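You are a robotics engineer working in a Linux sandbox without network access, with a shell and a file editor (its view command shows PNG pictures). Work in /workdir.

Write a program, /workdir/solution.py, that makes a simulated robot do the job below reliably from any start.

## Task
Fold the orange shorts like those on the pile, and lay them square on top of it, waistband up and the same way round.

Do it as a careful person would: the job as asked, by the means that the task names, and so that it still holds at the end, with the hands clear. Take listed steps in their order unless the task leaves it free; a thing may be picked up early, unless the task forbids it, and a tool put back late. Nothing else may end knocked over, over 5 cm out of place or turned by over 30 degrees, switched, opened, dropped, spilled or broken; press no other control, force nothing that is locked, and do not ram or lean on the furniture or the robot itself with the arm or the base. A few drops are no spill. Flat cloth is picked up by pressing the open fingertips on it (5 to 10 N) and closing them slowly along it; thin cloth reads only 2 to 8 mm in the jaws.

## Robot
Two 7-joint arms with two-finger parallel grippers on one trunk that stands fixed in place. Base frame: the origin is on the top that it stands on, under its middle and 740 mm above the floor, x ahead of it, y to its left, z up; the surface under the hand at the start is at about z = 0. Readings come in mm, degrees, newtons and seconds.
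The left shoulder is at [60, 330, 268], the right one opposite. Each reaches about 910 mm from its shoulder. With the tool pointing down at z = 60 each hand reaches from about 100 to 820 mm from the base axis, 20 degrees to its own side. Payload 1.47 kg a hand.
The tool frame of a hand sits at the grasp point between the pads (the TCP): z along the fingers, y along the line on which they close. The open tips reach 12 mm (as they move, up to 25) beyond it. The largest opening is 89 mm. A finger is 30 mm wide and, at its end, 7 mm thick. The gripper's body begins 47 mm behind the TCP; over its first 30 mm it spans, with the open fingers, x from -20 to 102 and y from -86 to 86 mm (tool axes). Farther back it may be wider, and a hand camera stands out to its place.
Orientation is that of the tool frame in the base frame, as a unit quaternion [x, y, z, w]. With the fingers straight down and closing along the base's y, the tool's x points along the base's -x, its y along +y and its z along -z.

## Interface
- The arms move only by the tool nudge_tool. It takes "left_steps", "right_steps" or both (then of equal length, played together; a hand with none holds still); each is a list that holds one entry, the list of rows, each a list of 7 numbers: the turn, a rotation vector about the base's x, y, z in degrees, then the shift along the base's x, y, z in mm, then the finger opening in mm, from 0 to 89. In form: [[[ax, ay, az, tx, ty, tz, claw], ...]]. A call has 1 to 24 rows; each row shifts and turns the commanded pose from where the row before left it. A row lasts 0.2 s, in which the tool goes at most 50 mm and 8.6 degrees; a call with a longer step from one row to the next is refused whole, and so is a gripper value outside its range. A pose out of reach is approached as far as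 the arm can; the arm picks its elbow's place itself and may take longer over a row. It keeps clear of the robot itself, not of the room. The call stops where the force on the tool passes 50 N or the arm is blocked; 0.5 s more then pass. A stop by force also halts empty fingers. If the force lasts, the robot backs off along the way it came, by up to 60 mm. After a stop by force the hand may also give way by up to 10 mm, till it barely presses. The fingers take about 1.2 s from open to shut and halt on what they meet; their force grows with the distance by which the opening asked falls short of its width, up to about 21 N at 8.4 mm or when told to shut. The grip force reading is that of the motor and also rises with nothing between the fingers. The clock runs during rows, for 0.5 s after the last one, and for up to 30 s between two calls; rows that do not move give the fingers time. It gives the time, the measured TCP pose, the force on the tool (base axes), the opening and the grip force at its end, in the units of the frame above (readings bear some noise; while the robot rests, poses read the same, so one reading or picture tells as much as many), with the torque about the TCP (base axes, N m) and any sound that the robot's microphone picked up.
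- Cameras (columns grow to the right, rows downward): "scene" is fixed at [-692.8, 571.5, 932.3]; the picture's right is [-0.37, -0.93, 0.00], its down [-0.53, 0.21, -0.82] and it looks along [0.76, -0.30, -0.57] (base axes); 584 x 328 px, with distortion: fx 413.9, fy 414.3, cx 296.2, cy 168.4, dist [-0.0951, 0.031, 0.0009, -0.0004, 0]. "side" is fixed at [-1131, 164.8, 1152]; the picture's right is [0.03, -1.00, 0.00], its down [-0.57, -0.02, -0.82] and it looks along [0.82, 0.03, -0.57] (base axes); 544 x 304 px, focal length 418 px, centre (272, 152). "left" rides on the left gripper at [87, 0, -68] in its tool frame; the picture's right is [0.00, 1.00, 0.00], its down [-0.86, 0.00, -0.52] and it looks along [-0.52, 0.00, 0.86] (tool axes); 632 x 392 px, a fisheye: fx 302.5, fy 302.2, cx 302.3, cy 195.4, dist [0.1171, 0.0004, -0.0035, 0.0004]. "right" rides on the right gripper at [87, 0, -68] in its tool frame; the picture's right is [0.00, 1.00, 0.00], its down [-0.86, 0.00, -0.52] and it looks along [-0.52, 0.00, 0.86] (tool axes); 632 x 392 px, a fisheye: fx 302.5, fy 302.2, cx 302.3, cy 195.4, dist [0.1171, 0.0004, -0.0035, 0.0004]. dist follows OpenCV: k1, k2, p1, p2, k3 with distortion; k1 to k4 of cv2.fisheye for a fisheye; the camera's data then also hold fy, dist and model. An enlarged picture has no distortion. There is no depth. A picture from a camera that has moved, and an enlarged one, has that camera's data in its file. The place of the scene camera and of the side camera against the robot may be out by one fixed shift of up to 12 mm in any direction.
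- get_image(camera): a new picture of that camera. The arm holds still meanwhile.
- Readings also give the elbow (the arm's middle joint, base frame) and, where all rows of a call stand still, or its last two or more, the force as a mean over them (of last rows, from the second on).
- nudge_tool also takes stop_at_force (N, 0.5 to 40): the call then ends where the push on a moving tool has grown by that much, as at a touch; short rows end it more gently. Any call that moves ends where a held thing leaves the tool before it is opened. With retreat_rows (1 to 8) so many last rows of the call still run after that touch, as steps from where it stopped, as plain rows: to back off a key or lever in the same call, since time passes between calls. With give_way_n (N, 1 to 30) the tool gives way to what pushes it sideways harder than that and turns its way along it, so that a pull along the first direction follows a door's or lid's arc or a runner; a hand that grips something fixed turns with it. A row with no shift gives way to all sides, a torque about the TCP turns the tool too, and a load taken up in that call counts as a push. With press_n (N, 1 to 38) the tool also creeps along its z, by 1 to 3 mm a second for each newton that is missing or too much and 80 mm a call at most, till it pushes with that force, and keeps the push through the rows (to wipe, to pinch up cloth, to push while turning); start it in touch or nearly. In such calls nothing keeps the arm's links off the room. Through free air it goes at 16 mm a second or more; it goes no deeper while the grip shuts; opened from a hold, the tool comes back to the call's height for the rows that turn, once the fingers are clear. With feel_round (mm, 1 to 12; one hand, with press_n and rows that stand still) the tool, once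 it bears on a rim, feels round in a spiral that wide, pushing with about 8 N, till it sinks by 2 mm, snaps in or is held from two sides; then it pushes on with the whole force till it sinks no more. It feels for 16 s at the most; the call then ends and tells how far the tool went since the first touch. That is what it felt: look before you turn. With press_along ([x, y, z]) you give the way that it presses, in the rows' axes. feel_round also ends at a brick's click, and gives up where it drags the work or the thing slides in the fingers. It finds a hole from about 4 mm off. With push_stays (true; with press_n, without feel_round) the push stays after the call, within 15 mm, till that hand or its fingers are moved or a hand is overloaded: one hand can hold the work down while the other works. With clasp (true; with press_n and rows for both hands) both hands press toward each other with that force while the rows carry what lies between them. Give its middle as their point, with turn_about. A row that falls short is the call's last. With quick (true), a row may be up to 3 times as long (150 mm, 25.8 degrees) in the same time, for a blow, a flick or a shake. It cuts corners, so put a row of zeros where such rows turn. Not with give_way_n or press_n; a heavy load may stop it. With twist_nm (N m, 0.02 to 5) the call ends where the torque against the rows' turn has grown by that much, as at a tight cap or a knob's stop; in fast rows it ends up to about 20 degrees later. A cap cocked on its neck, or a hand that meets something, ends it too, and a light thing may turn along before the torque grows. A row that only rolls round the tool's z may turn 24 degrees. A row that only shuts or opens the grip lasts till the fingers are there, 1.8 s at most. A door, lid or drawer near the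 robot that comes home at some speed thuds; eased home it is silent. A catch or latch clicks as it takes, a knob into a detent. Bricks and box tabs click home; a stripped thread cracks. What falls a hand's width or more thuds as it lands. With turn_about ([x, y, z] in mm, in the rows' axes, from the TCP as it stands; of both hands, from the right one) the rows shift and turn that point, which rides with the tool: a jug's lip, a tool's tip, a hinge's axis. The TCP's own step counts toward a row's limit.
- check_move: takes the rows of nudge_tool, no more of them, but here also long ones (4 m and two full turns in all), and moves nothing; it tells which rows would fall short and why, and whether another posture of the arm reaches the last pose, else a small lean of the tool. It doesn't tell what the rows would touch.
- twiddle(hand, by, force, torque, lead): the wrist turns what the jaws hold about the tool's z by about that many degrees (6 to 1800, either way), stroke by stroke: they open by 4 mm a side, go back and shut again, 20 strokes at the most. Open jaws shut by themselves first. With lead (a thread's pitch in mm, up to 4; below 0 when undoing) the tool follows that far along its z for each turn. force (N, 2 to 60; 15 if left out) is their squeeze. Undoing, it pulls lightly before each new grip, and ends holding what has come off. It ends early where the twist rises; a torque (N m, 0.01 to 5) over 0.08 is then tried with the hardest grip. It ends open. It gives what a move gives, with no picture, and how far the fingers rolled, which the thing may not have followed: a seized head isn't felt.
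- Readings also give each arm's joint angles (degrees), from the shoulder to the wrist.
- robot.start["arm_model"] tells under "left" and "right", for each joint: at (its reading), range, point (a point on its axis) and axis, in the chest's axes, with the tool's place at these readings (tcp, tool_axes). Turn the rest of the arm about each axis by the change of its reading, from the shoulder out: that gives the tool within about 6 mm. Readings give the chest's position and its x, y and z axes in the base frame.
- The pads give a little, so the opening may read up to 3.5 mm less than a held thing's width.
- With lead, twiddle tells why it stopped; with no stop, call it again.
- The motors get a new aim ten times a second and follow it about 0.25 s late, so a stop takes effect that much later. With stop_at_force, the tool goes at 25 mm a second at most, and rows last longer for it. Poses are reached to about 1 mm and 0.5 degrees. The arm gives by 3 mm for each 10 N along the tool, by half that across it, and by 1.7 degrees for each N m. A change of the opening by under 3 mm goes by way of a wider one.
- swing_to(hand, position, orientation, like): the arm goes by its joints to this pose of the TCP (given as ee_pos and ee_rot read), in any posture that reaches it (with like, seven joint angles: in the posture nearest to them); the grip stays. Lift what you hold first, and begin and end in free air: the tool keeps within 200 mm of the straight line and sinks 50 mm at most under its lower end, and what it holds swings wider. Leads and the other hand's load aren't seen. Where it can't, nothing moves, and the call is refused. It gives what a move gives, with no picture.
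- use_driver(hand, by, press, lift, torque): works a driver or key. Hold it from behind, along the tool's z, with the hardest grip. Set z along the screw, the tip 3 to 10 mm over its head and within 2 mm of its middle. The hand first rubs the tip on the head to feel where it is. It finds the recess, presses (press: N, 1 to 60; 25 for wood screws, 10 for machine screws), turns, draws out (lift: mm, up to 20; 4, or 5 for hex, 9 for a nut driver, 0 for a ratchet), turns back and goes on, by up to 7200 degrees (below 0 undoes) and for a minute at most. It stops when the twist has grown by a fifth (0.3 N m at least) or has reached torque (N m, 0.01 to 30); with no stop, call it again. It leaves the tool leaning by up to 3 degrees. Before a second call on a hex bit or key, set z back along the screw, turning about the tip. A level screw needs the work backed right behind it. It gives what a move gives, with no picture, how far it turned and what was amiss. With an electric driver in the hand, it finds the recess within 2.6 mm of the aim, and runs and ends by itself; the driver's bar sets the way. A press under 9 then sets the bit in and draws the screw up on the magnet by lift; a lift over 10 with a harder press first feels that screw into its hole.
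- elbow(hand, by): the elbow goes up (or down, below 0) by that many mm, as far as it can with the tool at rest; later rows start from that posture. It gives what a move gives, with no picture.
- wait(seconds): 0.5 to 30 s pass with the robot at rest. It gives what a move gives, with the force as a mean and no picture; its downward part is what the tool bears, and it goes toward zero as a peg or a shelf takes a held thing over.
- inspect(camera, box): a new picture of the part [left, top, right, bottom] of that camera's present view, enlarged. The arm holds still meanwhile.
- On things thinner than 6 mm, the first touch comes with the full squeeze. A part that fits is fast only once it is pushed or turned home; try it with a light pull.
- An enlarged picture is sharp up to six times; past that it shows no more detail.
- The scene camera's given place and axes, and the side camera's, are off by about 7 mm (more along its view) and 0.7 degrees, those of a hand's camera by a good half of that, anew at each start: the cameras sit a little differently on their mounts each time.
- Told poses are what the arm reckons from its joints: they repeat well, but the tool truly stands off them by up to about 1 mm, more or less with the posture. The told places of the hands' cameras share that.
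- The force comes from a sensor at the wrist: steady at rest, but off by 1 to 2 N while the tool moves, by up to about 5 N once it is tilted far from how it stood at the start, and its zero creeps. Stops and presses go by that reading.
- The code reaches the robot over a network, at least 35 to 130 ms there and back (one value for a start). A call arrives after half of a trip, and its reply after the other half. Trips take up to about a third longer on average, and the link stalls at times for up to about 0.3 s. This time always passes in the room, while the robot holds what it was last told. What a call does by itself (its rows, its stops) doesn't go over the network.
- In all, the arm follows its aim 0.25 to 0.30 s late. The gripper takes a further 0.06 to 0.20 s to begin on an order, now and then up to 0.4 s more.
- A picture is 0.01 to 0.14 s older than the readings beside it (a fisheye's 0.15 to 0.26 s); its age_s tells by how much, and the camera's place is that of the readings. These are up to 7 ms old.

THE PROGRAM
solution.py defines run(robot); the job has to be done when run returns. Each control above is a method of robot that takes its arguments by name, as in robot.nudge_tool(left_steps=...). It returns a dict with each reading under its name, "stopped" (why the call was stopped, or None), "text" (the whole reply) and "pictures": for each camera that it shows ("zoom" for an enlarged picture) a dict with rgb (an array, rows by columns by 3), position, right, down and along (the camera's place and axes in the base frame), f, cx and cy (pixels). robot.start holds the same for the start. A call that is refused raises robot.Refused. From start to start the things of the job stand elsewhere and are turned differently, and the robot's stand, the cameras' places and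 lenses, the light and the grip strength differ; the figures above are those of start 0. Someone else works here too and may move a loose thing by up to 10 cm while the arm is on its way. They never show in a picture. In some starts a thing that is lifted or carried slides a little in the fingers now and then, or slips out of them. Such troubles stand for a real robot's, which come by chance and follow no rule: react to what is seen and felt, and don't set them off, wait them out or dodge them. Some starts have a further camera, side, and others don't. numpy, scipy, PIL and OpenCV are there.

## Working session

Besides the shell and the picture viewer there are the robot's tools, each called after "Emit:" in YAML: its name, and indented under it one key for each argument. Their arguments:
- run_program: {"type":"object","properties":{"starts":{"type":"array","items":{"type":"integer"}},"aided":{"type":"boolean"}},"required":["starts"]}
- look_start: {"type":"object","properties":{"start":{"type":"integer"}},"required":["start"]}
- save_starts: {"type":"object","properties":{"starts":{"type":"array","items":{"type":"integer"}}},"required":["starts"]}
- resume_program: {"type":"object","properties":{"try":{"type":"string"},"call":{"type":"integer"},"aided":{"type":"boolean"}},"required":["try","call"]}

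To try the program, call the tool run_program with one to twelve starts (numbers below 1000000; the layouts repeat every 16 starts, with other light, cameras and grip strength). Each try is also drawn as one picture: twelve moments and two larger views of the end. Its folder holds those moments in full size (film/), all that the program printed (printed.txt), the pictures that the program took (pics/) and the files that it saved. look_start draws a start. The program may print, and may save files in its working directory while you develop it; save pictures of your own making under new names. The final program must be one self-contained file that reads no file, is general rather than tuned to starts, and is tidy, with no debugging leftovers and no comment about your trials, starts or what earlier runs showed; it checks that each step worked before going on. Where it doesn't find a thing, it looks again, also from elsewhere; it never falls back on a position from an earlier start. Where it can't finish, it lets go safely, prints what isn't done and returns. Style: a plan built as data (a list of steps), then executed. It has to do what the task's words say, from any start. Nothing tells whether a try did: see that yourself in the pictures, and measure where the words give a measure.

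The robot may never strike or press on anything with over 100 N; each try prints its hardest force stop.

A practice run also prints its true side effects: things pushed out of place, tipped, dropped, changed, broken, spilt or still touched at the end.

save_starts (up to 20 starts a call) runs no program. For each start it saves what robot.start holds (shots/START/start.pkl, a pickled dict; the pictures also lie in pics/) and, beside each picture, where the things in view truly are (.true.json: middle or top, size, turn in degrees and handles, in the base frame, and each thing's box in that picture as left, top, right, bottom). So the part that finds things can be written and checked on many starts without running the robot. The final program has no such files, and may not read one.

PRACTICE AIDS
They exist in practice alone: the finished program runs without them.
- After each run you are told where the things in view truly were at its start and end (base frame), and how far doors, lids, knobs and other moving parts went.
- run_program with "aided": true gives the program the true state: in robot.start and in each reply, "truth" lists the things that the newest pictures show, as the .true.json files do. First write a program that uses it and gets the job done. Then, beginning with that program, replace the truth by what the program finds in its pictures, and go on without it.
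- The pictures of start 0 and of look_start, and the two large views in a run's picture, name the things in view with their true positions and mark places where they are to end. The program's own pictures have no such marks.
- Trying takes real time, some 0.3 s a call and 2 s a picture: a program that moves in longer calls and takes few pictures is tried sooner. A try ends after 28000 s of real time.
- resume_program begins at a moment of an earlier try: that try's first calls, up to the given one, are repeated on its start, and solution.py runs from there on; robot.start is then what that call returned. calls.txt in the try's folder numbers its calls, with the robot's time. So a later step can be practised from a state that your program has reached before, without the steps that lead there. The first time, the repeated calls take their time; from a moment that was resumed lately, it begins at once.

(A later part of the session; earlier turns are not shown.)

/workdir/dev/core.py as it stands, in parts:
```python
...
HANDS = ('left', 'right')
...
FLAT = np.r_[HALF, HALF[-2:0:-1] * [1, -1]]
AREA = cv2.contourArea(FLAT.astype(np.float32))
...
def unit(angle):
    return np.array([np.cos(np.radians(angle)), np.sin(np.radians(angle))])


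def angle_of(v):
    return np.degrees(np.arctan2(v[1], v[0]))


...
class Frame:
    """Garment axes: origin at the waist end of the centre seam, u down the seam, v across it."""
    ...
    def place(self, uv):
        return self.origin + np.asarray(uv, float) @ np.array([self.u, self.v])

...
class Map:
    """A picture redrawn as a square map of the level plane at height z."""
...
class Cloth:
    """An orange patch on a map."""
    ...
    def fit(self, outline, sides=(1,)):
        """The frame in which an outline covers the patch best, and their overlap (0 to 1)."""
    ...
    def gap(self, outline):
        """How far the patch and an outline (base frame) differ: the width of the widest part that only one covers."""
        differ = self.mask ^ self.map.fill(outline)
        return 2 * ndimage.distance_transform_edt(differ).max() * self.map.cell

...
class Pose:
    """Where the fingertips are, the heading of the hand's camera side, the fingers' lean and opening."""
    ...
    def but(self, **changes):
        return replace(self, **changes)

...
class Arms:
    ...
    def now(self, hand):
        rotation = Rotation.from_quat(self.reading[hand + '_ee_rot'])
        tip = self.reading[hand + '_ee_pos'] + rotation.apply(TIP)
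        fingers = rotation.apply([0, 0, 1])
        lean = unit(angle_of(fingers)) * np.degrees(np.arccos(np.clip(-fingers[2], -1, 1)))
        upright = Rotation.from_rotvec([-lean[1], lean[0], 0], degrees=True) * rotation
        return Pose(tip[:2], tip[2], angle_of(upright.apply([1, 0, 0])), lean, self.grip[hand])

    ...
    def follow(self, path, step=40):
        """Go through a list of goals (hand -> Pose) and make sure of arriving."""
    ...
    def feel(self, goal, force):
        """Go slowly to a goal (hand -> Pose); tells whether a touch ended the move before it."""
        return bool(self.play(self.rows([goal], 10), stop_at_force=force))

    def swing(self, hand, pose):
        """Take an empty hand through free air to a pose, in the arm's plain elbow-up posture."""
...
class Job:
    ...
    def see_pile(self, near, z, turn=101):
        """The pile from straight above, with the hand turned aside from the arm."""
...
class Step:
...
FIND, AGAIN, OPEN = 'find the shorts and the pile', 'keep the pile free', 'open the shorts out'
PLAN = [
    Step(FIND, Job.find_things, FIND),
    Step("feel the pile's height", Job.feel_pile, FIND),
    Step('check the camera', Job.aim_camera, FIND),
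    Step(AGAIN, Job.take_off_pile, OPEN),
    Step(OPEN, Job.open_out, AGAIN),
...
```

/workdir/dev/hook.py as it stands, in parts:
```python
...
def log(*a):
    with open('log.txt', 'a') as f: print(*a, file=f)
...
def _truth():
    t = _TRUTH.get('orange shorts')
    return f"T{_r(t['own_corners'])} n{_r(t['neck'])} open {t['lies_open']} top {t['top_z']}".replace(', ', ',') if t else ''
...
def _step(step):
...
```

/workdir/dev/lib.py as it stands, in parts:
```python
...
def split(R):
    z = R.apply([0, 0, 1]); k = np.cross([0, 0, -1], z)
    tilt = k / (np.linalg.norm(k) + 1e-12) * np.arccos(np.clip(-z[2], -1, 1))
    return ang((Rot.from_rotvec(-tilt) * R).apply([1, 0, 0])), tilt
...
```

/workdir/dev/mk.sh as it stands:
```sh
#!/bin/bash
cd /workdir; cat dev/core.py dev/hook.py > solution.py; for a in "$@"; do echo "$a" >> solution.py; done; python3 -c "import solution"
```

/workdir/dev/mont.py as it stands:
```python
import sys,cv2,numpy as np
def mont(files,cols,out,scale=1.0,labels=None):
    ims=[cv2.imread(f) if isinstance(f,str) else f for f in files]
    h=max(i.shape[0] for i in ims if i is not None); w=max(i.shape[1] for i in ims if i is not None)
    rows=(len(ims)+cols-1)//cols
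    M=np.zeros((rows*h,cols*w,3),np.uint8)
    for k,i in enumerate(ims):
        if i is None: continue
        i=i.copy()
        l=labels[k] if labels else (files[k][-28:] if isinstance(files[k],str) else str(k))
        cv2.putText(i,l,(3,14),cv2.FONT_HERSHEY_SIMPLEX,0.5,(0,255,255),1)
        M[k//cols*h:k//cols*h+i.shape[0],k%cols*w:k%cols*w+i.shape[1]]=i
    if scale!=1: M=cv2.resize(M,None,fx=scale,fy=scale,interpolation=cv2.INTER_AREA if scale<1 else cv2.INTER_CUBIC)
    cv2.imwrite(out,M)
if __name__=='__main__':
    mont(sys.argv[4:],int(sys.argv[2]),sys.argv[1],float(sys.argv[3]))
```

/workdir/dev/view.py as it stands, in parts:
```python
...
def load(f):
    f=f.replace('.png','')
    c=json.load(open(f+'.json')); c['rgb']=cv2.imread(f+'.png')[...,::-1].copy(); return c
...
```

View /workdir/dev/m1.png

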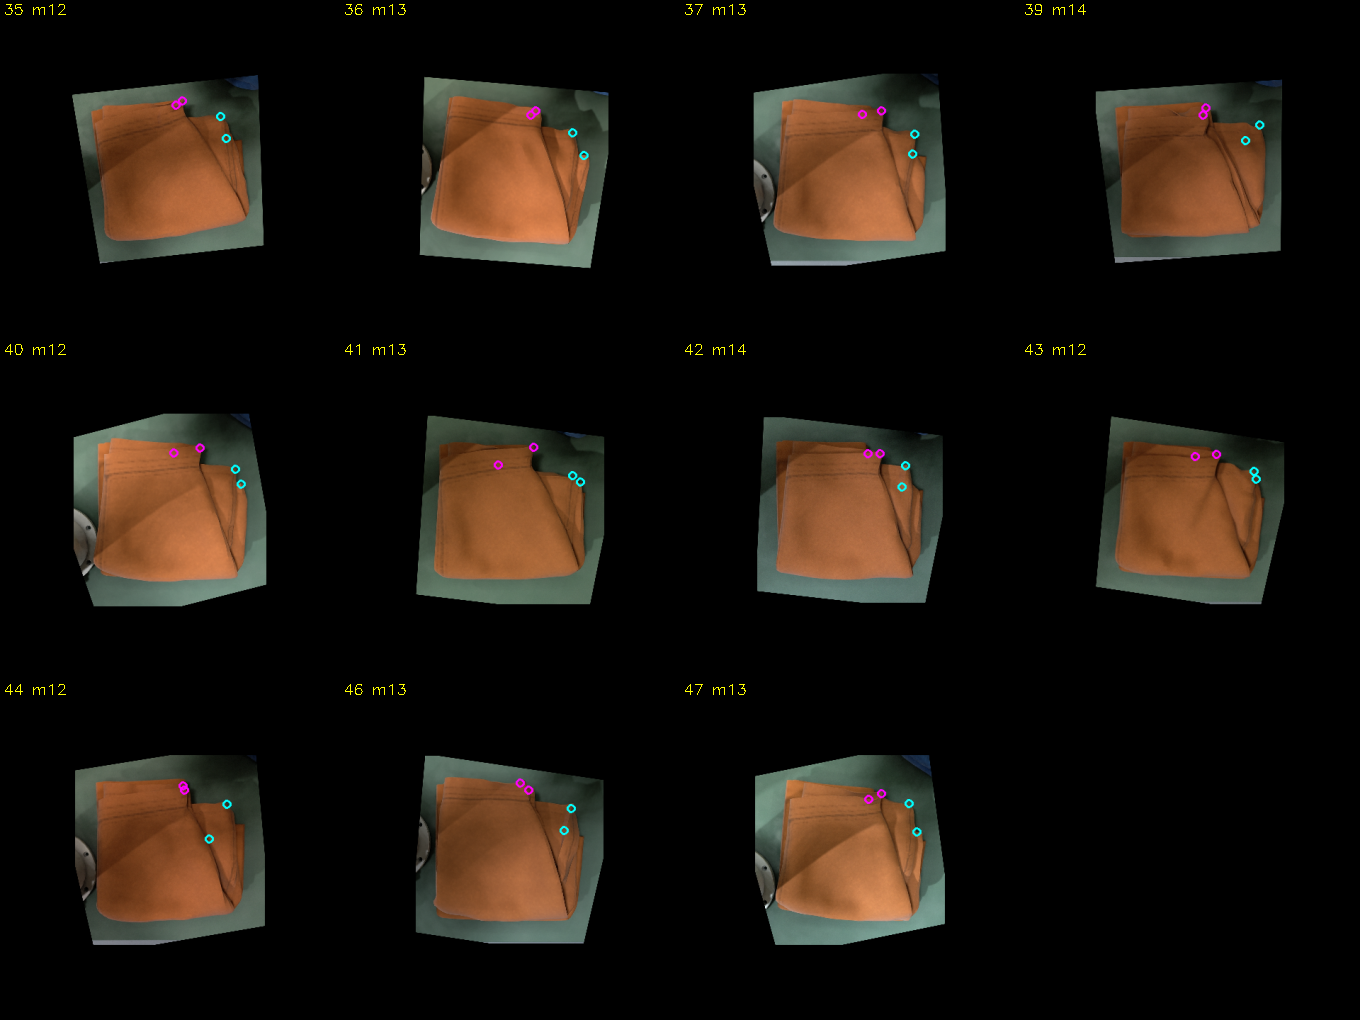

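View /workdir/runs/022_start40/film.png

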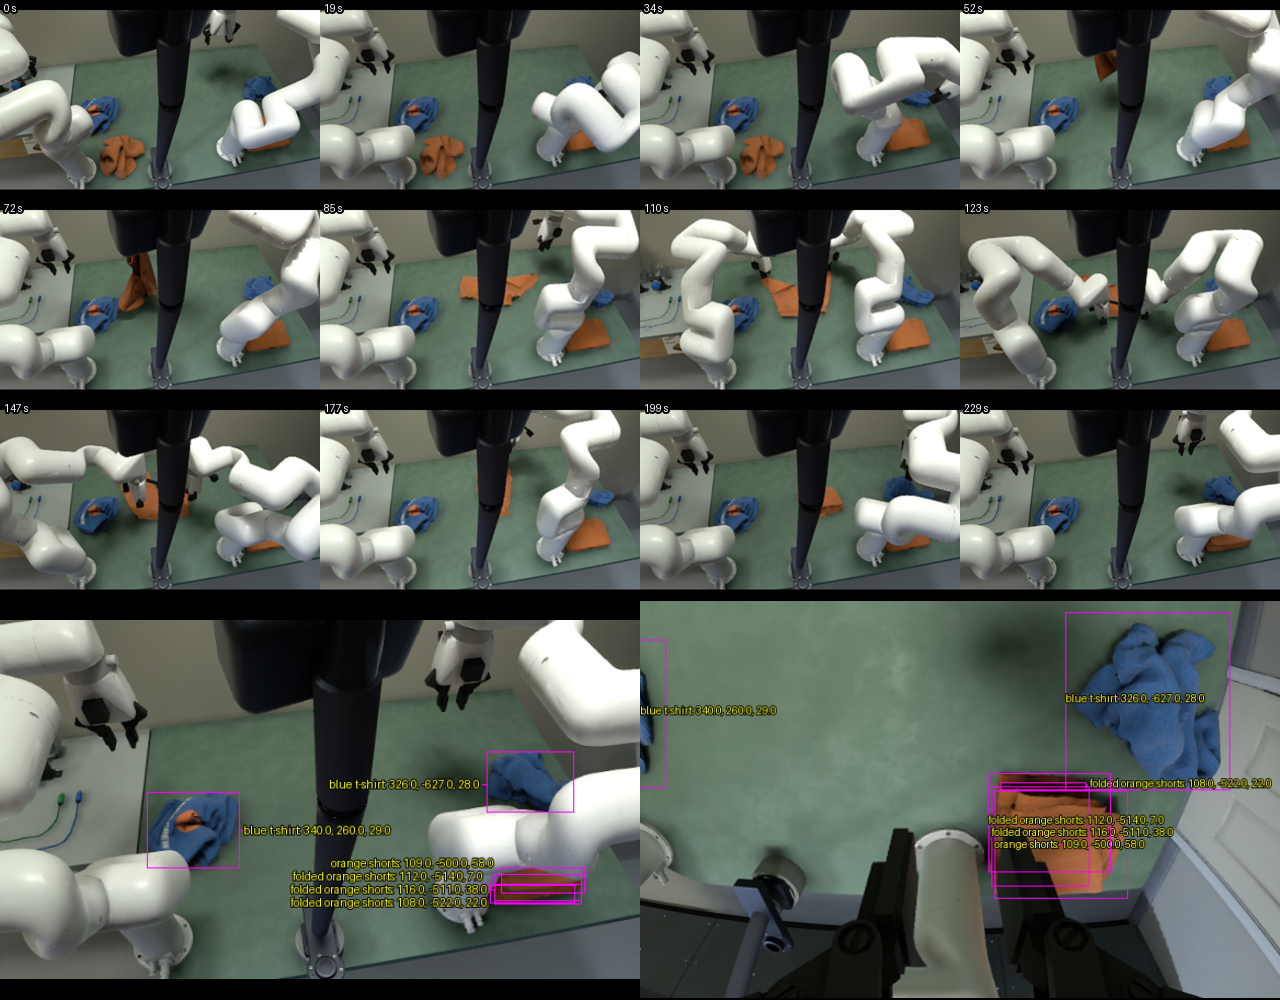

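```bash
cd /workdir; grep -h " pile m" runs/022_start*/log.txt | grep -v "top 6[0-9]" | awk '{print $NF, $(NF-2)}' | tr '\n' ';'; echo; ls runs/022_start40/pics | tail -8; cat dev/maps.py; python3 - <<'E'
import json,glob
f=sorted(glob.glob('/workdir/shots/0/pics/*true.json'))
print(f)
for x in f[:4]:
    for t in json.load(open(x)) if isinstance(json.load(open(x)),list) else json.load(open(x)).get('things',[]):
        if 'shorts' in t['name']: print(t)
E
```

```text
110.0 0.25;110.0 0.25;110.0 0.25;41.0 0.3;79.0 0.31;110.0 0.25;110.0 0.25;110.0 0.25;41.0 0.29;84.0 0.31;110.0 0.25;110.0 0.25;110.0 0.25;45.0 0.3;83.0 0.31;110.0 0.25;110.0 0.25;110.0 0.25;110.0 0.25;110.0 0.25;110.0 0.25;51.0 0.29;85.0 0.3;110.0 0.25;110.0 0.25;110.0 0.25;50.0 0.31;81.0 0.32;110.0 0.25;110.0 0.25;110.0 0.25;47.0 0.3;81.0 0.31;110.0 0.25;110.0 0.25;110.0 0.25;110.0 0.25;43.0 0.28;85.0 0.29;110.0 0.25;110.0 0.25;110.0 0.25;53.0 0.29;83.0 0.3;110.0 0.25;110.0 0.25;110.0 0.25;41.0 0.3;88.0 0.3;110.0 0.25;110.0 0.25;110.0 0.25;40.0 0.28;93.0 0.3;110.0 0.25;110.0 0.25;110.0 0.25;45.0 0.28;83.0 0.3;
124_right.json
124_right.png
125_zoom.json
125_zoom.png
136_right.json
136_right.png
137_zoom.json
137_zoom.png
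import sys,glob,cv2,numpy as np
sys.path.insert(0,'/workdir/dev')
from mont import mont
ims=[];lab=[]
size=int(sys.argv[2])
for d in sys.argv[3:]:
    d,_,rng=d.partition(':')
    fs=sorted(glob.glob(f'/workdir/runs/{d}/m*_*.png'))
    if rng:
        a,b=[int(x) for x in rng.split('-')]; fs=[f for f in fs if a<=int(f.split('/m')[-1][:2])<=b]
    for f in fs:
        i=cv2.imread(f); S=480
        if i.shape[0]<S:
            p=S-i.shape[0]; i=cv2.copyMakeBorder(i,p//2,p-p//2,p//2,p-p//2,cv2.BORDER_CONSTANT)
        ims.append(cv2.resize(i,(size,size),interpolation=cv2.INTER_AREA)); lab.append(d.split('start')[-1]+' '+f.split('/')[-1][:3])
mont(ims,int(sys.argv[1]),'/workdir/dev/m1.png',labels=lab)
['/workdir/shots/0/pics/000_left.true.json', '/workdir/shots/0/pics/000_right.true.json', '/workdir/shots/0/pics/000_scene.true.json', '/workdir/shots/0/pics/000_side.true.json']
{'name': 'orange shorts', 'centre': [103.0, 160.0, 27.0], 'corners': [[19.0, 101.0, 7.0], [192.0, 84.0, 13.0], [207.0, 204.0, 18.0], [-8.0, 231.0, 4.0]], 'top_z': 81.0, 'own_corners': [[103.0, 207.0, 2.0], [101.0, 107.0, 1.0], [94.0, 103.0, 32.0], [47.0, 115.0, 2.0]], 'lies_open': 0.27, 'neck': [113.0, 78.0, 28.0], 'box': [-69, -177, 138, 30]}
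{'name': 'orange shorts', 'centre': [103.0, 160.0, 27.0], 'corners': [[19.0, 101.0, 7.0], [192.0, 84.0, 13.0], [207.0, 204.0, 18.0], [-8.0, 231.0, 4.0]], 'top_z': 81.0, 'own_corners': [[103.0, 207.0, 2.0], [101.0, 107.0, 1.0], [94.0, 103.0, 32.0], [47.0, 115.0, 2.0]], 'lies_open': 0.27, 'neck': [113.0, 78.0, 28.0]}
{'name': 'orange shorts', 'centre': [103.0, 160.0, 27.0], 'corners': [[19.0, 101.0, 7.0], [192.0, 84.0, 13.0], [207.0, 204.0, 18.0], [-8.0, 231.0, 4.0]], 'top_z': 81.0, 'own_corners': [[103.0, 207.0, 2.0], [101.0, 107.0, 1.0], [94.0, 103.0, 32.0], [47.0, 115.0, 2.0]], 'lies_open': 0.27, 'neck': [113.0, 78.0, 28.0], 'box': [294, 220, 357, 283]}
{'name': 'orange shorts', 'centre': [103.0, 160.0, 27.0], 'corners': [[19.0, 101.0, 7.0], [192.0, 84.0, 13.0], [207.0, 204.0, 18.0], [-8.0, 231.0, 4.0]], 'top_z': 81.0, 'own_corners': [[103.0, 207.0, 2.0], [101.0, 107.0, 1.0], [94.0, 103.0, 32.0], [47.0, 115.0, 2.0]], 'lies_open': 0.27, 'neck': [113.0, 78.0, 28.0], 'box': [263, 188, 310, 230]}
```

```bash
cd /workdir; python3 dev/maps.py 4 340 022_start38:4-19
```

```text
(no output)
```

View /workdir/dev/m1.png

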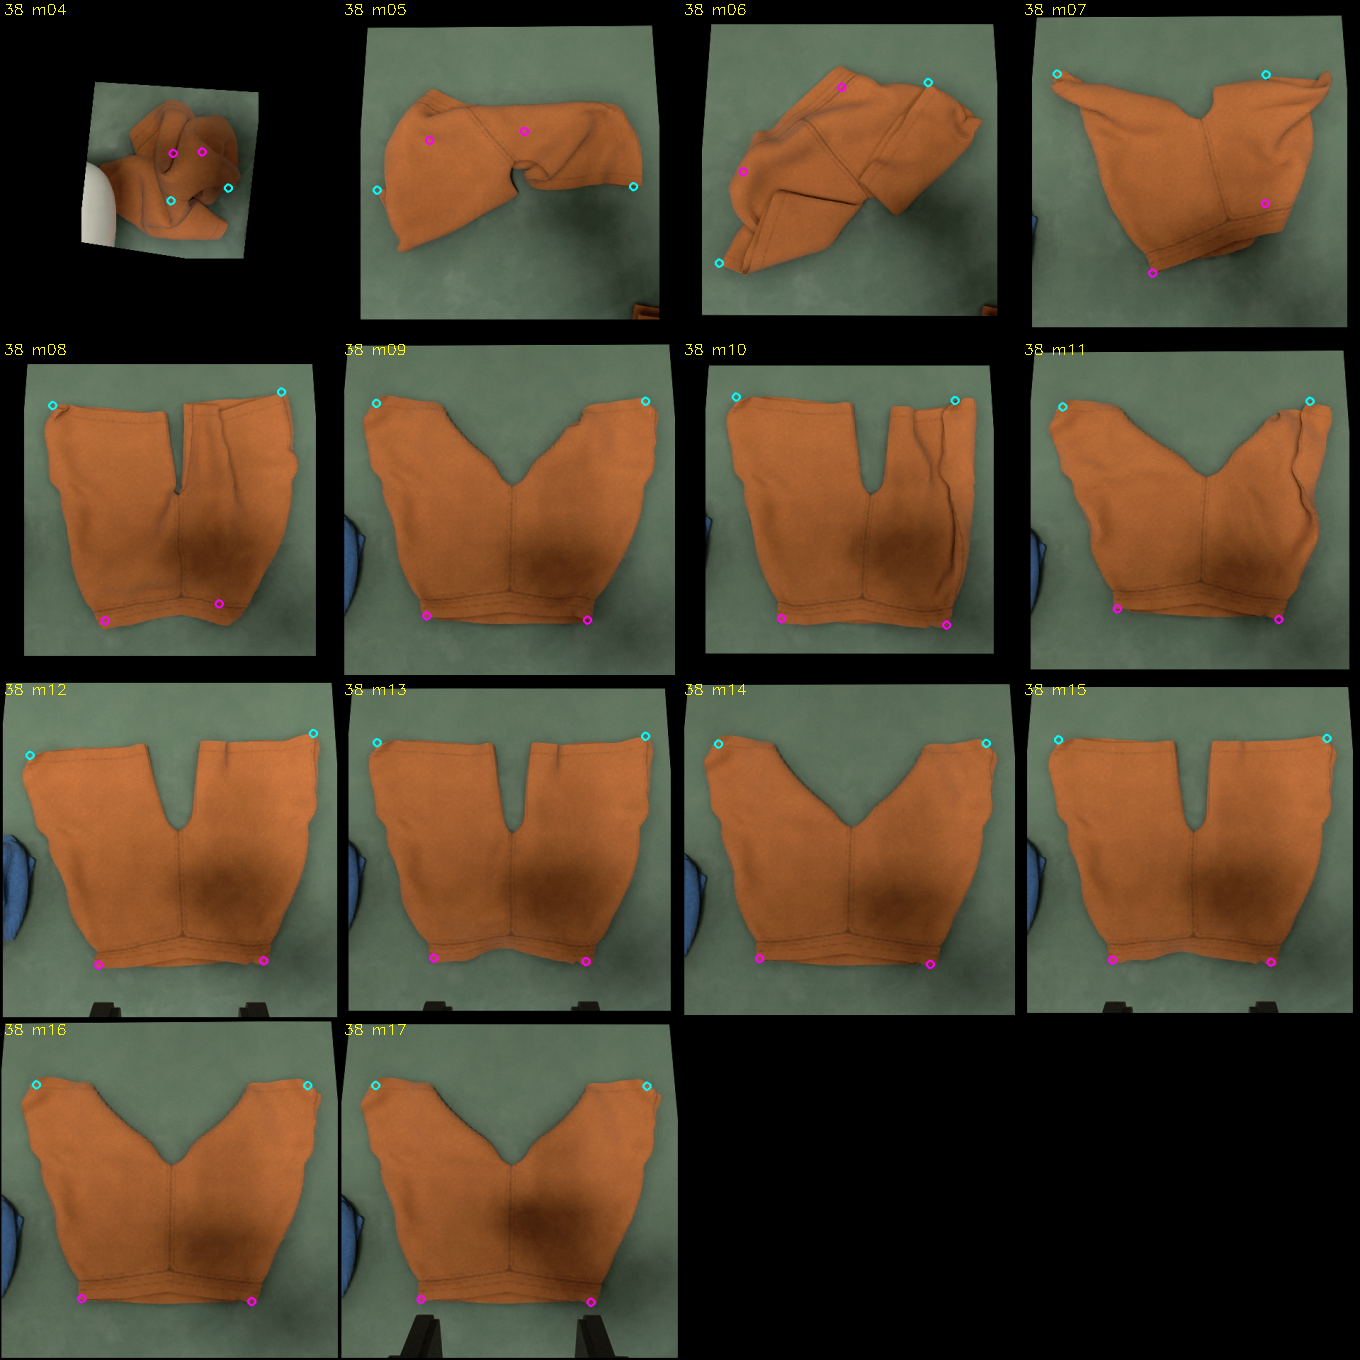

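```bash
cd /workdir/dev; cat t5.py | head -30; cat > t8.py <<'E'
import sys,glob,re,cv2,numpy as np
from core import *
from mont import mont
def loadmap(f):
    d=np.load(f); m=Map.__new__(Map); m.rgb=d['rgb']; m.seen=d['seen']; m.corner=d['corner']; m.cell=float(d['cell'])
    return Cloth(m,d['mask']),d['truth']
ims=[];lab=[]
for a in sys.argv[1:]:
    d,_,k=a.partition(':')
    for kk in k.split(','):
        c,t=loadmap(f'/workdir/runs/{d}/m{int(kk):02d}.npz')
        f,o=c.fit(FLAT)
        im=c.map.rgb[...,::-1].copy()
        p=((c.map.corner-f.place(FLAT))/c.map.cell)[:,::-1]
        cv2.polylines(im,[np.rint(p).astype(np.int32)],True,(255,255,255),1)
        ims.append(cv2.resize(im,(450,450))); lab.append(f'{d[-2:]} {kk} {o:.3f} g{c.gap(f.place(FLAT)):.0f} A{c.area/AREA:.2f}')
mont(ims,3,'/workdir/dev/m1.png',labels=lab)
E
python3 t8.py 022_start38:12,13,15 022_start37:8,9 022_start47:8,9 022_start42:8,9; grep -n "seen m1[235]" ../runs/022_start38/log.txt
```

```text
import sys,glob,cv2,numpy as np
sys.path.insert(0,'/workdir/dev')
from core import *
def loadmap(f):
    d=np.load(f); m=Map.__new__(Map); m.rgb,m.seen,m.corner,m.cell=d['rgb'],d['seen'],d['corner'],float(d['cell'])
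    return Cloth(m,d['mask']),d['truth']
if __name__=='__main__':
    from mont import mont
    ims=[];lab=[]
    for f in sorted(glob.glob('/workdir/runs/018_start*/m*_shorts.png')):
        c,t=loadmap(f.replace('_shorts.png','.npz'))
        b=c.waistband
        if b and b.span>190:
            inset=min(22,(b.span-180)/2)*b.across
            pts=[b.edge_point(b.ends[0]+inset),b.edge_point(b.ends[1]-inset)]
            err=max(min(length(p-t[2:,:2])) for p in pts)
            raw=max(s.span for s in c.seams)
            if err>42 or raw<b.span-25:
                im=cv2.imread(f)
                for p in pts: cv2.circle(im,tuple(int(x) for x in ((c.map.corner-p)/c.map.cell)[::-1]),8,(0,255,255),-1)
                ims.append(cv2.resize(im,(250,250),interpolation=cv2.INTER_AREA)); lab.append(f.split('start')[1][:6]+' %d>%d e%d'%(raw,b.span,err))
    mont(ims,6,'/workdir/dev/m1.png',labels=lab)
156: seen m12 [420, -57] area 102 T[[582,-248,10],[551,152,13],[255,55,16],[261,-178,13]] n[253,-63,6] open 0.92 top 28.0
176: seen m13 [426, -64] area 98 T[[578,-252,9],[569,127,13],[265,47,6],[260,-168,9]] n[326,-60,36] open 0.89 top 39.0
208: seen m15 [426, -66] area 100 T[[574,-253,10],[572,126,12],[261,50,7],[258,-174,12]] n[311,-62,34] open 0.9 top 36.0
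```

View /workdir/dev/m1.png

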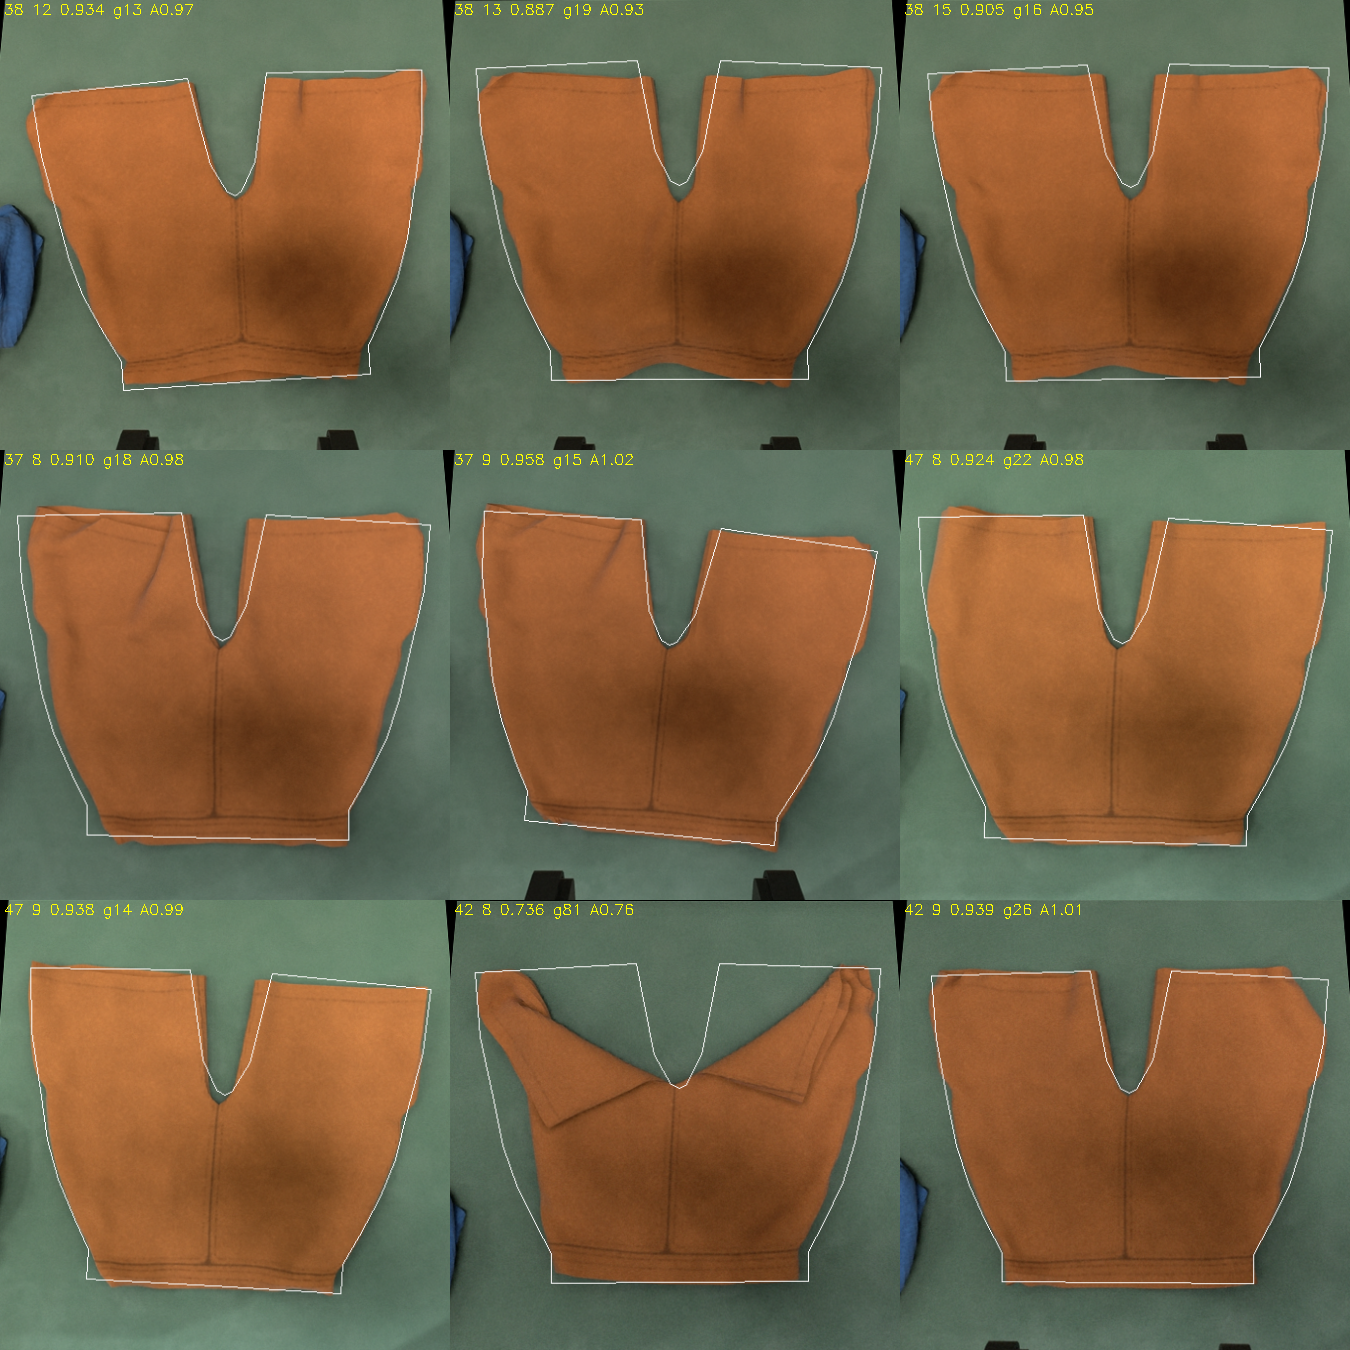

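```bash
cd /workdir; python3 - <<'E'
import cv2,glob,numpy as np
ims=[]
for s in (40,47):
    fs=sorted(glob.glob(f'runs/022_start{s}/pics/*zoom.png'))
    print(fs[-6:])
    pick=[fs[1], fs[-1]] if s==40 else [fs[1],'runs/022_start47/pics/127_zoom.png']
    row=[]
    for f in pick:
        i=cv2.imread(f)
        if i is None: i=np.zeros((500,500,3),np.uint8)
        row.append(cv2.resize(i,(640,600),interpolation=cv2.INTER_AREA))
    ims.append(np.hstack(row))
cv2.imwrite('dev/m2.png',np.vstack(ims))
E
ls runs/022_start47/pics | grep zoom.png | tr '\n' ' '
```

```text
['runs/022_start40/pics/074_zoom.png', 'runs/022_start40/pics/094_zoom.png', 'runs/022_start40/pics/108_zoom.png', 'runs/022_start40/pics/120_zoom.png', 'runs/022_start40/pics/125_zoom.png', 'runs/022_start40/pics/137_zoom.png']
['runs/022_start47/pics/158_zoom.png', 'runs/022_start47/pics/174_zoom.png', 'runs/022_start47/pics/178_zoom.png', 'runs/022_start47/pics/190_zoom.png', 'runs/022_start47/pics/209_zoom.png', 'runs/022_start47/pics/229_zoom.png']
010_zoom.png 019_zoom.png 023_zoom.png 026_zoom.png 041_zoom.png 055_zoom.png 075_zoom.png 096_zoom.png 117_zoom.png 130_zoom.png 141_zoom.png 146_zoom.png 158_zoom.png 174_zoom.png 178_zoom.png 190_zoom.png 209_zoom.png 229_zoom.png [ WARN:0@0.089] global loadsave.cpp:275 findDecoder imread_('runs/022_start47/pics/127_zoom.png'): can't open/read file: check file path/integrity
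```

View /workdir/dev/m2.png

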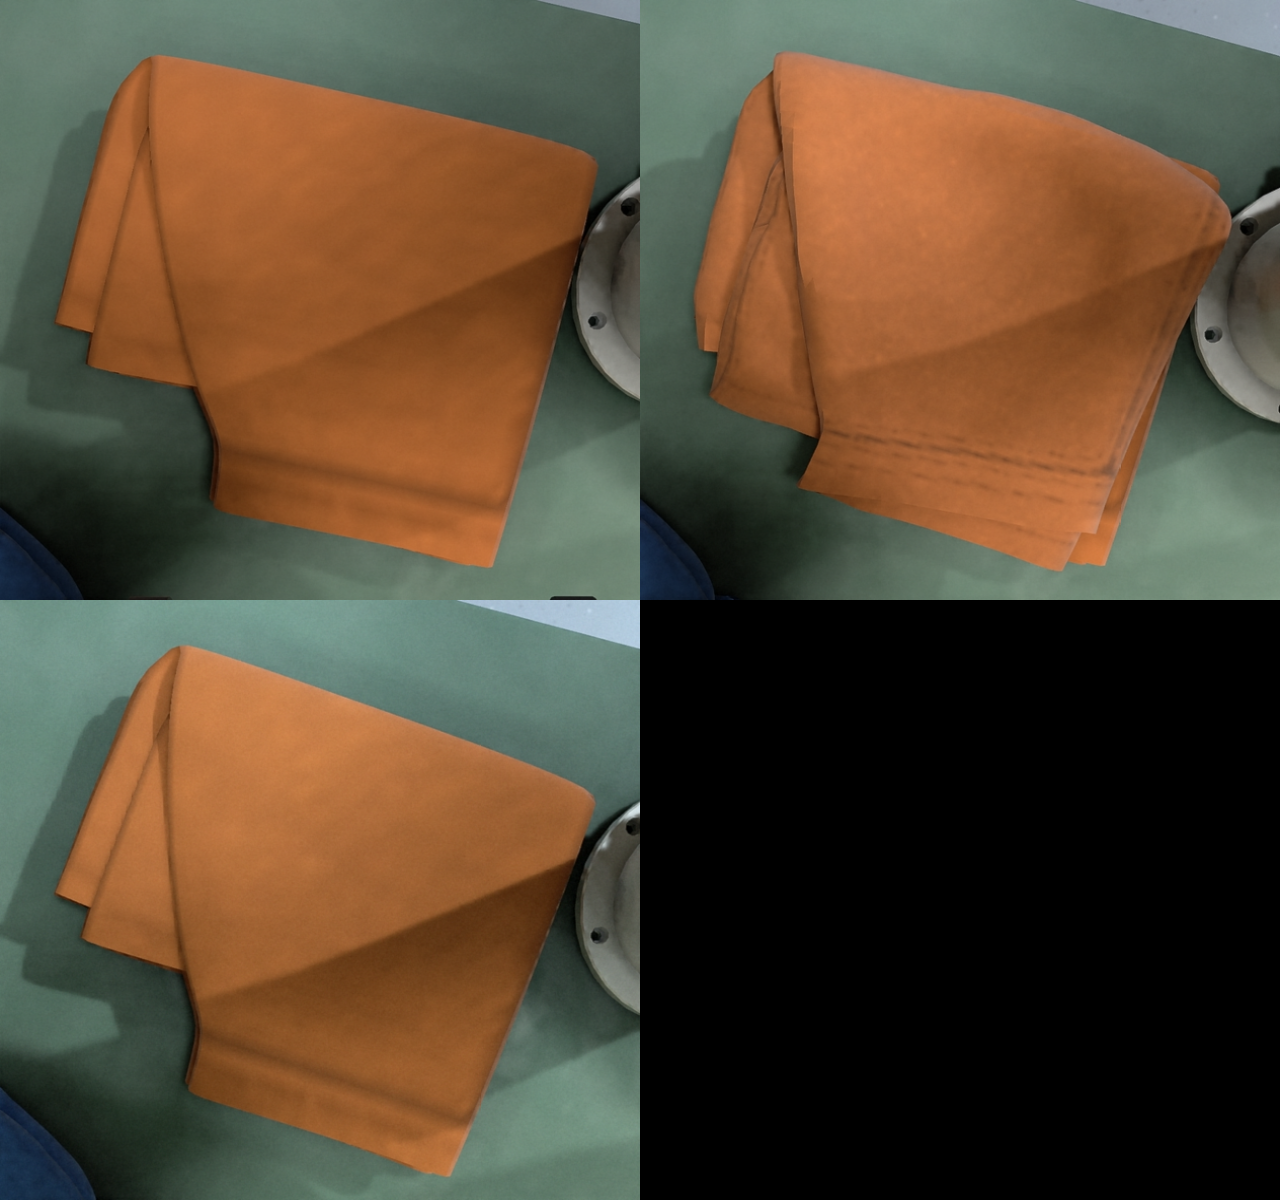

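```bash
cd /workdir; grep "PILE" runs/022_start44/log.txt runs/022_start37/log.txt| tail -6; tail -4 runs/022_start44/calls.txt; cat > dev/x3.py <<'E'
def _side(job):
    p = job.pile.place((95, 100))
    for xy, yaw, lean in ((p + [200, 30], 0, (-40, 0)),):
        job.arms.swing('right', Pose(xy, 130, yaw, np.array(lean), 80))
        job.robot.inspect(camera='right', box=[150, 60, 460, 260]); log(' side', _truth())
    job.arms.swing('right', Pose(p + [200, 30], 250, 0, np.array([0, 0]), 80))
def _pat(job):
    job.pile = Frame(np.array([195., -414]), unit(183.5), 1); job.pile_size = np.array([190., 209]); job.pile_top = 46
    _side(job)
    for uv in ((165, 100), (125, 100), (80, 80), (30, 65)):
        spot = job.pile.place(uv)
        pose = Pose(spot, 130, angle_of(job.pile.u) + 180, np.array([0., -12]), 85)
        job.arms.swing('right', pose.but(z=160)); job.arms.follow([{'right': pose.but(z=105)}])
        job.arms.feel({'right': pose.but(z=40)}, 6)
        log(' z', job.arms.now('right').z)
        job.arms.follow([{'right': pose.but(z=160)}])
        job.robot.get_image(camera='right'); log(' pat', uv, _truth(), _TRUTH['orange shorts']['centre'])
    _side(job)
    job.see_pile(job.pile.place((100, 90)), 58)
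PLAN[:] = [_step(Step(FIND, _pat, FIND))]
_init = Job.__init__
def _i(self, robot):
    robot.start = dict(robot.start); robot.start['pictures'] = {h: robot.get_image(camera=h)['pictures'][h] for h in HANDS}
    _init(self, robot)
Job.__init__ = _i
E
dev/mk.sh "TROUBLES=1" "T_MAX=560" "$(cat dev/x3.py)"
```

```text
runs/022_start44/log.txt:  PILE [ 198.5 -402.4] -177.0 [192, 212] top 45.3
runs/022_start44/log.txt:  PILE [ 187.9 -398.6] -177.4 [193, 213] top 45.3
runs/022_start37/log.txt:  PILE [ 194.7 -414.6] 177.4 [191, 210] top 46.8
runs/022_start37/log.txt:  PILE [ 204.  -413.7] 177.6 [191, 211] top 46.8
107 215.6 s swing_to
108 215.6 s get_image
109 215.7 s inspect
110 219.3 s swing_to
```

```bash
cd /workdir; sed -i 's/np.array(\[195., -414\]), unit(183.5)/np.array([193., -400.5]), unit(182.8)/' dev/x3.py; dev/mk.sh "TROUBLES=1" "T_MAX=560" "$(cat dev/x3.py)"
```

```text
(no output)
```

Emit:
resume_program:
  try: "runs/022_start44"
  call: 110
  aided: true

```text
start 44: the program ran to its end; ended at 231 s after 10 calls; force stops 0; side effects: none; picture: runs/023_start44/film.png
truly, at the start (base frame, mm): orange shorts middle [101.0, 160.0, 33.0], its own corners (two of the hem, then the upper outer ends) [[142.0, 154.0, 1.0], [124.0, 235.0, 2.0], [73.0, 198.0, 1.0], [75.0, 157.0, 1.0]], the middle of its top edge [1.0, 145.0, 6.0], 25% lying open; blue plug middle [499.0, 581.0, 7.0], turned -90.0 degrees; blue t-shirt middle [340.0, 261.0, 29.0], its own corners (two of the hem, then the upper outer ends) [[442.0, 213.0, 2.0], [343.0, 324.0, 1.0], [343.0, 303.0, 20.0], [376.0, 181.0, 1.0]], the middle of its top edge [272.0, 283.0, 5.0], 21% lying open
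truly, at the end (base frame, mm): orange shorts middle [86.0, -499.0, 58.0], its own corners (two of the hem, then the upper outer ends) [[161.0, -587.0, 52.0], [112.0, -562.0, 49.0], [187.0, -525.0, 71.0], [181.0, -527.0, 46.0]], the middle of its top edge [187.0, -419.0, 48.0], 30% lying open; folded orange shorts middle [102.0, -514.0, 38.0], turned -86.0 degrees; folded orange shorts middle [95.0, -524.0, 22.0], turned -85.0 degrees; folded orange shorts middle [99.0, -519.0, 7.0], turned -88.0 degrees; blue t-shirt middle [340.0, 261.0, 29.0], its own corners (two of the hem, then the upper outer ends) [[442.0, 213.0, 2.0], [343.0, 324.0, 1.0], [343.0, 303.0, 20.0], [376.0, 181.0, 1.0]], the middle of its top edge [272.0, 283.0, 5.0], 21% lying open; blue t-shirt middle [326.0, -627.0, 28.0], its own corners (two of the hem, then the upper outer ends) [[348.0, -545.0, 2.0], [426.0, -710.0, 9.0], [303.0, -684.0, 1.0], [309.0, -600.0, 1.0]], the middle of its top edge [306.0, -692.0, 3.0], 20% lying open
find the shorts and the pile: a hand did not get to its place
Not done: find the shorts and the pile
```

```bash
cd /workdir; cut -c1-260 runs/023_start44/log.txt; ls runs/023_start44/pics
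```

```text
## find the shorts and the pile t=219 real=1314 call=2
   3 swing t=221 r[319,-475,148] F[0,0,0] w31.9 q[-17,5,-2,127,-12,87,-14] 
 side T[[161,-587,52],[112,-562,49],[187,-525,71],[181,-527,46]] n[187,-419,48] open 0.3 top 88.0
   5 swing t=223 r[303,-475,275] F[1,0,0] w31.9 q[-10,-41,-16,143,-11,77,-19] 
   6 swing t=226 r[33,-503,184] F[0,0,0] w31.9 q[-98,-88,-4,178,-2,79,-102] 
   7 nudge t=227 r[33,-504,166] F[0,0,0] w84.5 q[-98,-90,-4,181,-2,77,-101]  NOTE right hand out of reach, approached as far as the arm can: row 1 (row 1: the arm would meet the robot's body; short by 9.0 mm and 0.0 degrees)
   8 nudge t=228 r[33,-504,166] F[0,0,0] w84.5 q[-98,-90,-4,181,-2,77,-101]  NOTE right hand out of reach, approached as far as the arm can: row 1 (row 1: joint 4 at its end (1 is at the shoulder); short by 36.0 mm and 0.0 degrees)
!!  Trouble('a hand did not get to its place')
 > recover
   9 nudge t=229 l[340,331,345] F[0,0,0] w44.9 q[0,-39,0,131,0,87,0] 
   10 nudge t=231 r[33,-504,204] F[0,0,0] w44.4 q[-98,-86,-3,174,-2,80,-101] 
END real=1329
140_left.json
140_left.png
141_right.json
141_right.png
143_zoom.json
143_zoom.png
```

```bash
cd /workdir; python3 - <<'E'
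s=open('dev/x3.py').read()
s=s.replace("((165, 100), (125, 100), (80, 80), (30, 65))","((125, 140), (125, 100), (125, 55), (60, 100), (60, 50))")
s=s.replace("pose = Pose(spot, 130, angle_of(job.pile.u) + 180, np.array([0., -12]), 85)","pose = Pose(spot, 130, -90, np.array([0., 30 if uv[1] > 70 else 40]), 85)")
open('dev/x3.py','w').write(s)
E
dev/mk.sh "TROUBLES=1" "T_MAX=560" "$(cat dev/x3.py)"
```

```text
(no output)
```

Emit:
resume_program:
  try: "runs/022_start44"
  call: 110
  aided: true

```text
start 44: the program ran to its end; ended at 266 s after 36 calls; force stops 0; side effects: none; picture: runs/024_start44/film.png
truly, at the start (base frame, mm): orange shorts middle [101.0, 160.0, 33.0], its own corners (two of the hem, then the upper outer ends) [[142.0, 154.0, 1.0], [124.0, 235.0, 2.0], [73.0, 198.0, 1.0], [75.0, 157.0, 1.0]], the middle of its top edge [1.0, 145.0, 6.0], 25% lying open; blue plug middle [499.0, 581.0, 7.0], turned -90.0 degrees; blue t-shirt middle [340.0, 261.0, 29.0], its own corners (two of the hem, then the upper outer ends) [[442.0, 213.0, 2.0], [343.0, 324.0, 1.0], [343.0, 303.0, 20.0], [376.0, 181.0, 1.0]], the middle of its top edge [272.0, 283.0, 5.0], 21% lying open
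truly, at the end (base frame, mm): orange shorts middle [85.0, -500.0, 57.0], its own corners (two of the hem, then the upper outer ends) [[161.0, -590.0, 49.0], [112.0, -562.0, 48.0], [186.0, -528.0, 63.0], [180.0, -529.0, 46.0]], the middle of its top edge [185.0, -418.0, 48.0], 31% lying open; folded orange shorts middle [102.0, -514.0, 38.0], turned -86.0 degrees; blue t-shirt middle [340.0, 261.0, 29.0], its own corners (two of the hem, then the upper outer ends) [[442.0, 213.0, 2.0], [343.0, 324.0, 1.0], [343.0, 303.0, 20.0], [376.0, 181.0, 1.0]], the middle of its top edge [272.0, 283.0, 5.0], 21% lying open; folded orange shorts middle [95.0, -524.0, 22.0], turned -85.0 degrees; folded orange shorts middle [99.0, -519.0, 7.0], turned -88.0 degrees; blue t-shirt middle [326.0, -627.0, 28.0], its own corners (two of the hem, then the upper outer ends) [[348.0, -545.0, 2.0], [426.0, -710.0, 9.0], [303.0, -684.0, 1.0], [309.0, -600.0, 1.0]], the middle of its top edge [306.0, -692.0, 3.0], 20% lying open
The shorts lie folded on the pile.
```

```bash
cd /workdir; cut -c1-260 runs/024_start44/log.txt; python3 - <<'E'
import cv2,glob,numpy as np
fs=sorted(glob.glob('/workdir/runs/024_start44/pics/*zoom.png'))
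cv2.imwrite('/workdir/dev/m2.png',np.vstack([cv2.resize(cv2.imread(f),(700,450)) for f in fs]))
E
```

```text
## find the shorts and the pile t=219 real=5 call=2
   3 swing t=221 r[318,-475,148] F[1,0,0] w31.9 q[-18,5,-2,127,-12,86,-14] 
 side T[[161,-587,52],[112,-562,49],[187,-525,71],[181,-527,46]] n[187,-419,48] open 0.3 top 88.0
   5 swing t=223 r[303,-475,275] F[0,0,-1] w31.9 q[-10,-41,-16,143,-11,77,-19] 
   6 swing t=225 r[75,-559,182] F[0,0,0] w31.9 q[-84,-18,-4,142,0,86,3] 
   7 nudge t=227 r[75,-559,126] F[0,0,0] w84.5 q[-83,-12,-5,147,0,75,3] 
   8 nudge t=230 r[74,-560,72] F[1,-1,3] w85.1 q[-82,-4,-6,150,1,64,2] STOP stopped in row 7 (right hand): the force on the tool changed by as much as was asked; the commanded pose now lies on the row's line, as far along as the tool got
 z 50.49349249672576
   9 nudge t=231 r[76,-558,181] F[0,0,0] w84.7 q[-81,-18,-6,143,0,85,4] 
 pat (125, 140) T[[161,-588,52],[112,-562,47],[186,-526,72],[181,-527,46]] n[186,-418,49] open 0.3 top 83.0 [85.0, -500.0, 58.0]
   11 swing t=232 r[73,-519,182] F[0,0,0] w84.5 q[-84,-26,-4,149,0,87,4] 
   12 nudge t=233 r[73,-518,127] F[0,0,0] w84.7 q[-83,-21,-5,154,0,76,3] 
   13 nudge t=236 r[73,-520,74] F[0,0,3] w84.7 q[-82,-12,-6,158,0,64,3] STOP stopped in row 7 (right hand): the force on the tool changed by as much as was asked; the commanded pose now lies on the row's line, as far along as the tool got
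 z 51.83201279323242
   14 nudge t=238 r[74,-518,181] F[0,0,0] w84.7 q[-81,-27,-6,150,-1,87,4] 
 pat (125, 100) T[[161,-588,52],[112,-562,47],[186,-526,72],[181,-527,46]] n[186,-418,49] open 0.3 top 83.0 [85.0, -500.0, 58.0]
   16 swing t=238 r[71,-478,179] F[0,0,0] w84.5 q[-83,-25,-4,151,0,94,4] 
   17 nudge t=240 r[71,-478,124] F[0,0,0] w84.7 q[-82,-18,-6,155,0,83,2] 
   18 nudge t=243 r[70,-478,74] F[0,0,5] w84.7 q[-82,-9,-6,158,0,71,2] STOP stopped in row 7 (right hand): the force on the tool changed by as much as was asked; the commanded pose now lies on the row's line, as far along as the tool got
 z 55.13506457108424
   19 nudge t=244 r[71,-478,179] F[0,0,0] w84.5 q[-81,-25,-7,151,0,94,4] 
 pat (125, 55) T[[161,-588,52],[112,-562,48],[186,-525,72],[181,-527,46]] n[185,-417,48] open 0.31 top 82.0 [85.0, -500.0, 57.0]
   21 swing t=245 r[138,-516,181] F[0,0,0] w84.5 q[-84,-25,8,148,9,86,9] 
   22 nudge t=246 r[138,-516,127] F[0,0,0] w84.7 q[-83,-19,8,153,10,75,8] 
   23 nudge t=249 r[138,-516,72] F[1,0,3] w84.7 q[-82,-11,8,157,9,63,9] STOP stopped in row 7 (right hand): the force on the tool changed by as much as was asked; the commanded pose now lies on the row's line, as far along as the tool got
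 z 50.39405283921291
   24 nudge t=251 r[138,-514,181] F[0,-1,0] w84.7 q[-81,-26,5,149,9,86,10] 
 pat (60, 100) T[[161,-588,52],[112,-562,48],[186,-528,63],[180,-529,46]] n[185,-417,48] open 0.31 top 82.0 [85.0, -500.0, 57.0]
   26 swing t=252 r[135,-469,179] F[0,0,0] w84.7 q[-80,-25,4,151,10,93,10] 
   27 nudge t=253 r[136,-469,125] F[0,0,-1] w84.7 q[-79,-17,4,155,10,82,9] 
   28 nudge t=256 r[136,-470,73] F[1,0,3] w84.7 q[-78,-8,4,158,10,70,8] STOP stopped in row 7 (right hand): the force on the tool changed by as much as was asked; the commanded pose now lies on the row's line, as far along as the tool got
 z 53.87686585806988
   29 nudge t=257 r[136,-469,178] F[0,0,0] w84.5 q[-77,-25,1,151,10,92,11] 
 pat (60, 50) T[[161,-590,49],[112,-562,48],[186,-528,63],[180,-529,46]] n[185,-418,48] open 0.31 top 82.0 [85.0, -500.0, 57.0]
   31 swing t=260 r[319,-475,149] F[0,-1,0] w84.7 q[-28,5,8,127,-13,87,-14] 
 side T[[161,-590,49],[112,-562,48],[186,-528,63],[180,-529,46]] n[185,-418,48] open 0.31 top 82.0
   33 swing t=262 r[302,-476,275] F[0,-1,-1] w84.5 q[-10,-41,-16,143,-11,78,-20] 
   34 swing t=266 r[179,-484,335] F[0,0,0] w84.5 q[-40,-45,4,136,-12,103,131] 
 pile m01 [98, -504] [([102, -514, 38], -86.0), ([95, -524, 22], -85.0), ([99, -519, 7], -88.0)] T[[161,-590,49],[112,-562,48],[186,-528,63],[180,-529,46]] n[185,-418,48] open 0.31 top 82.0
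END real=129
```

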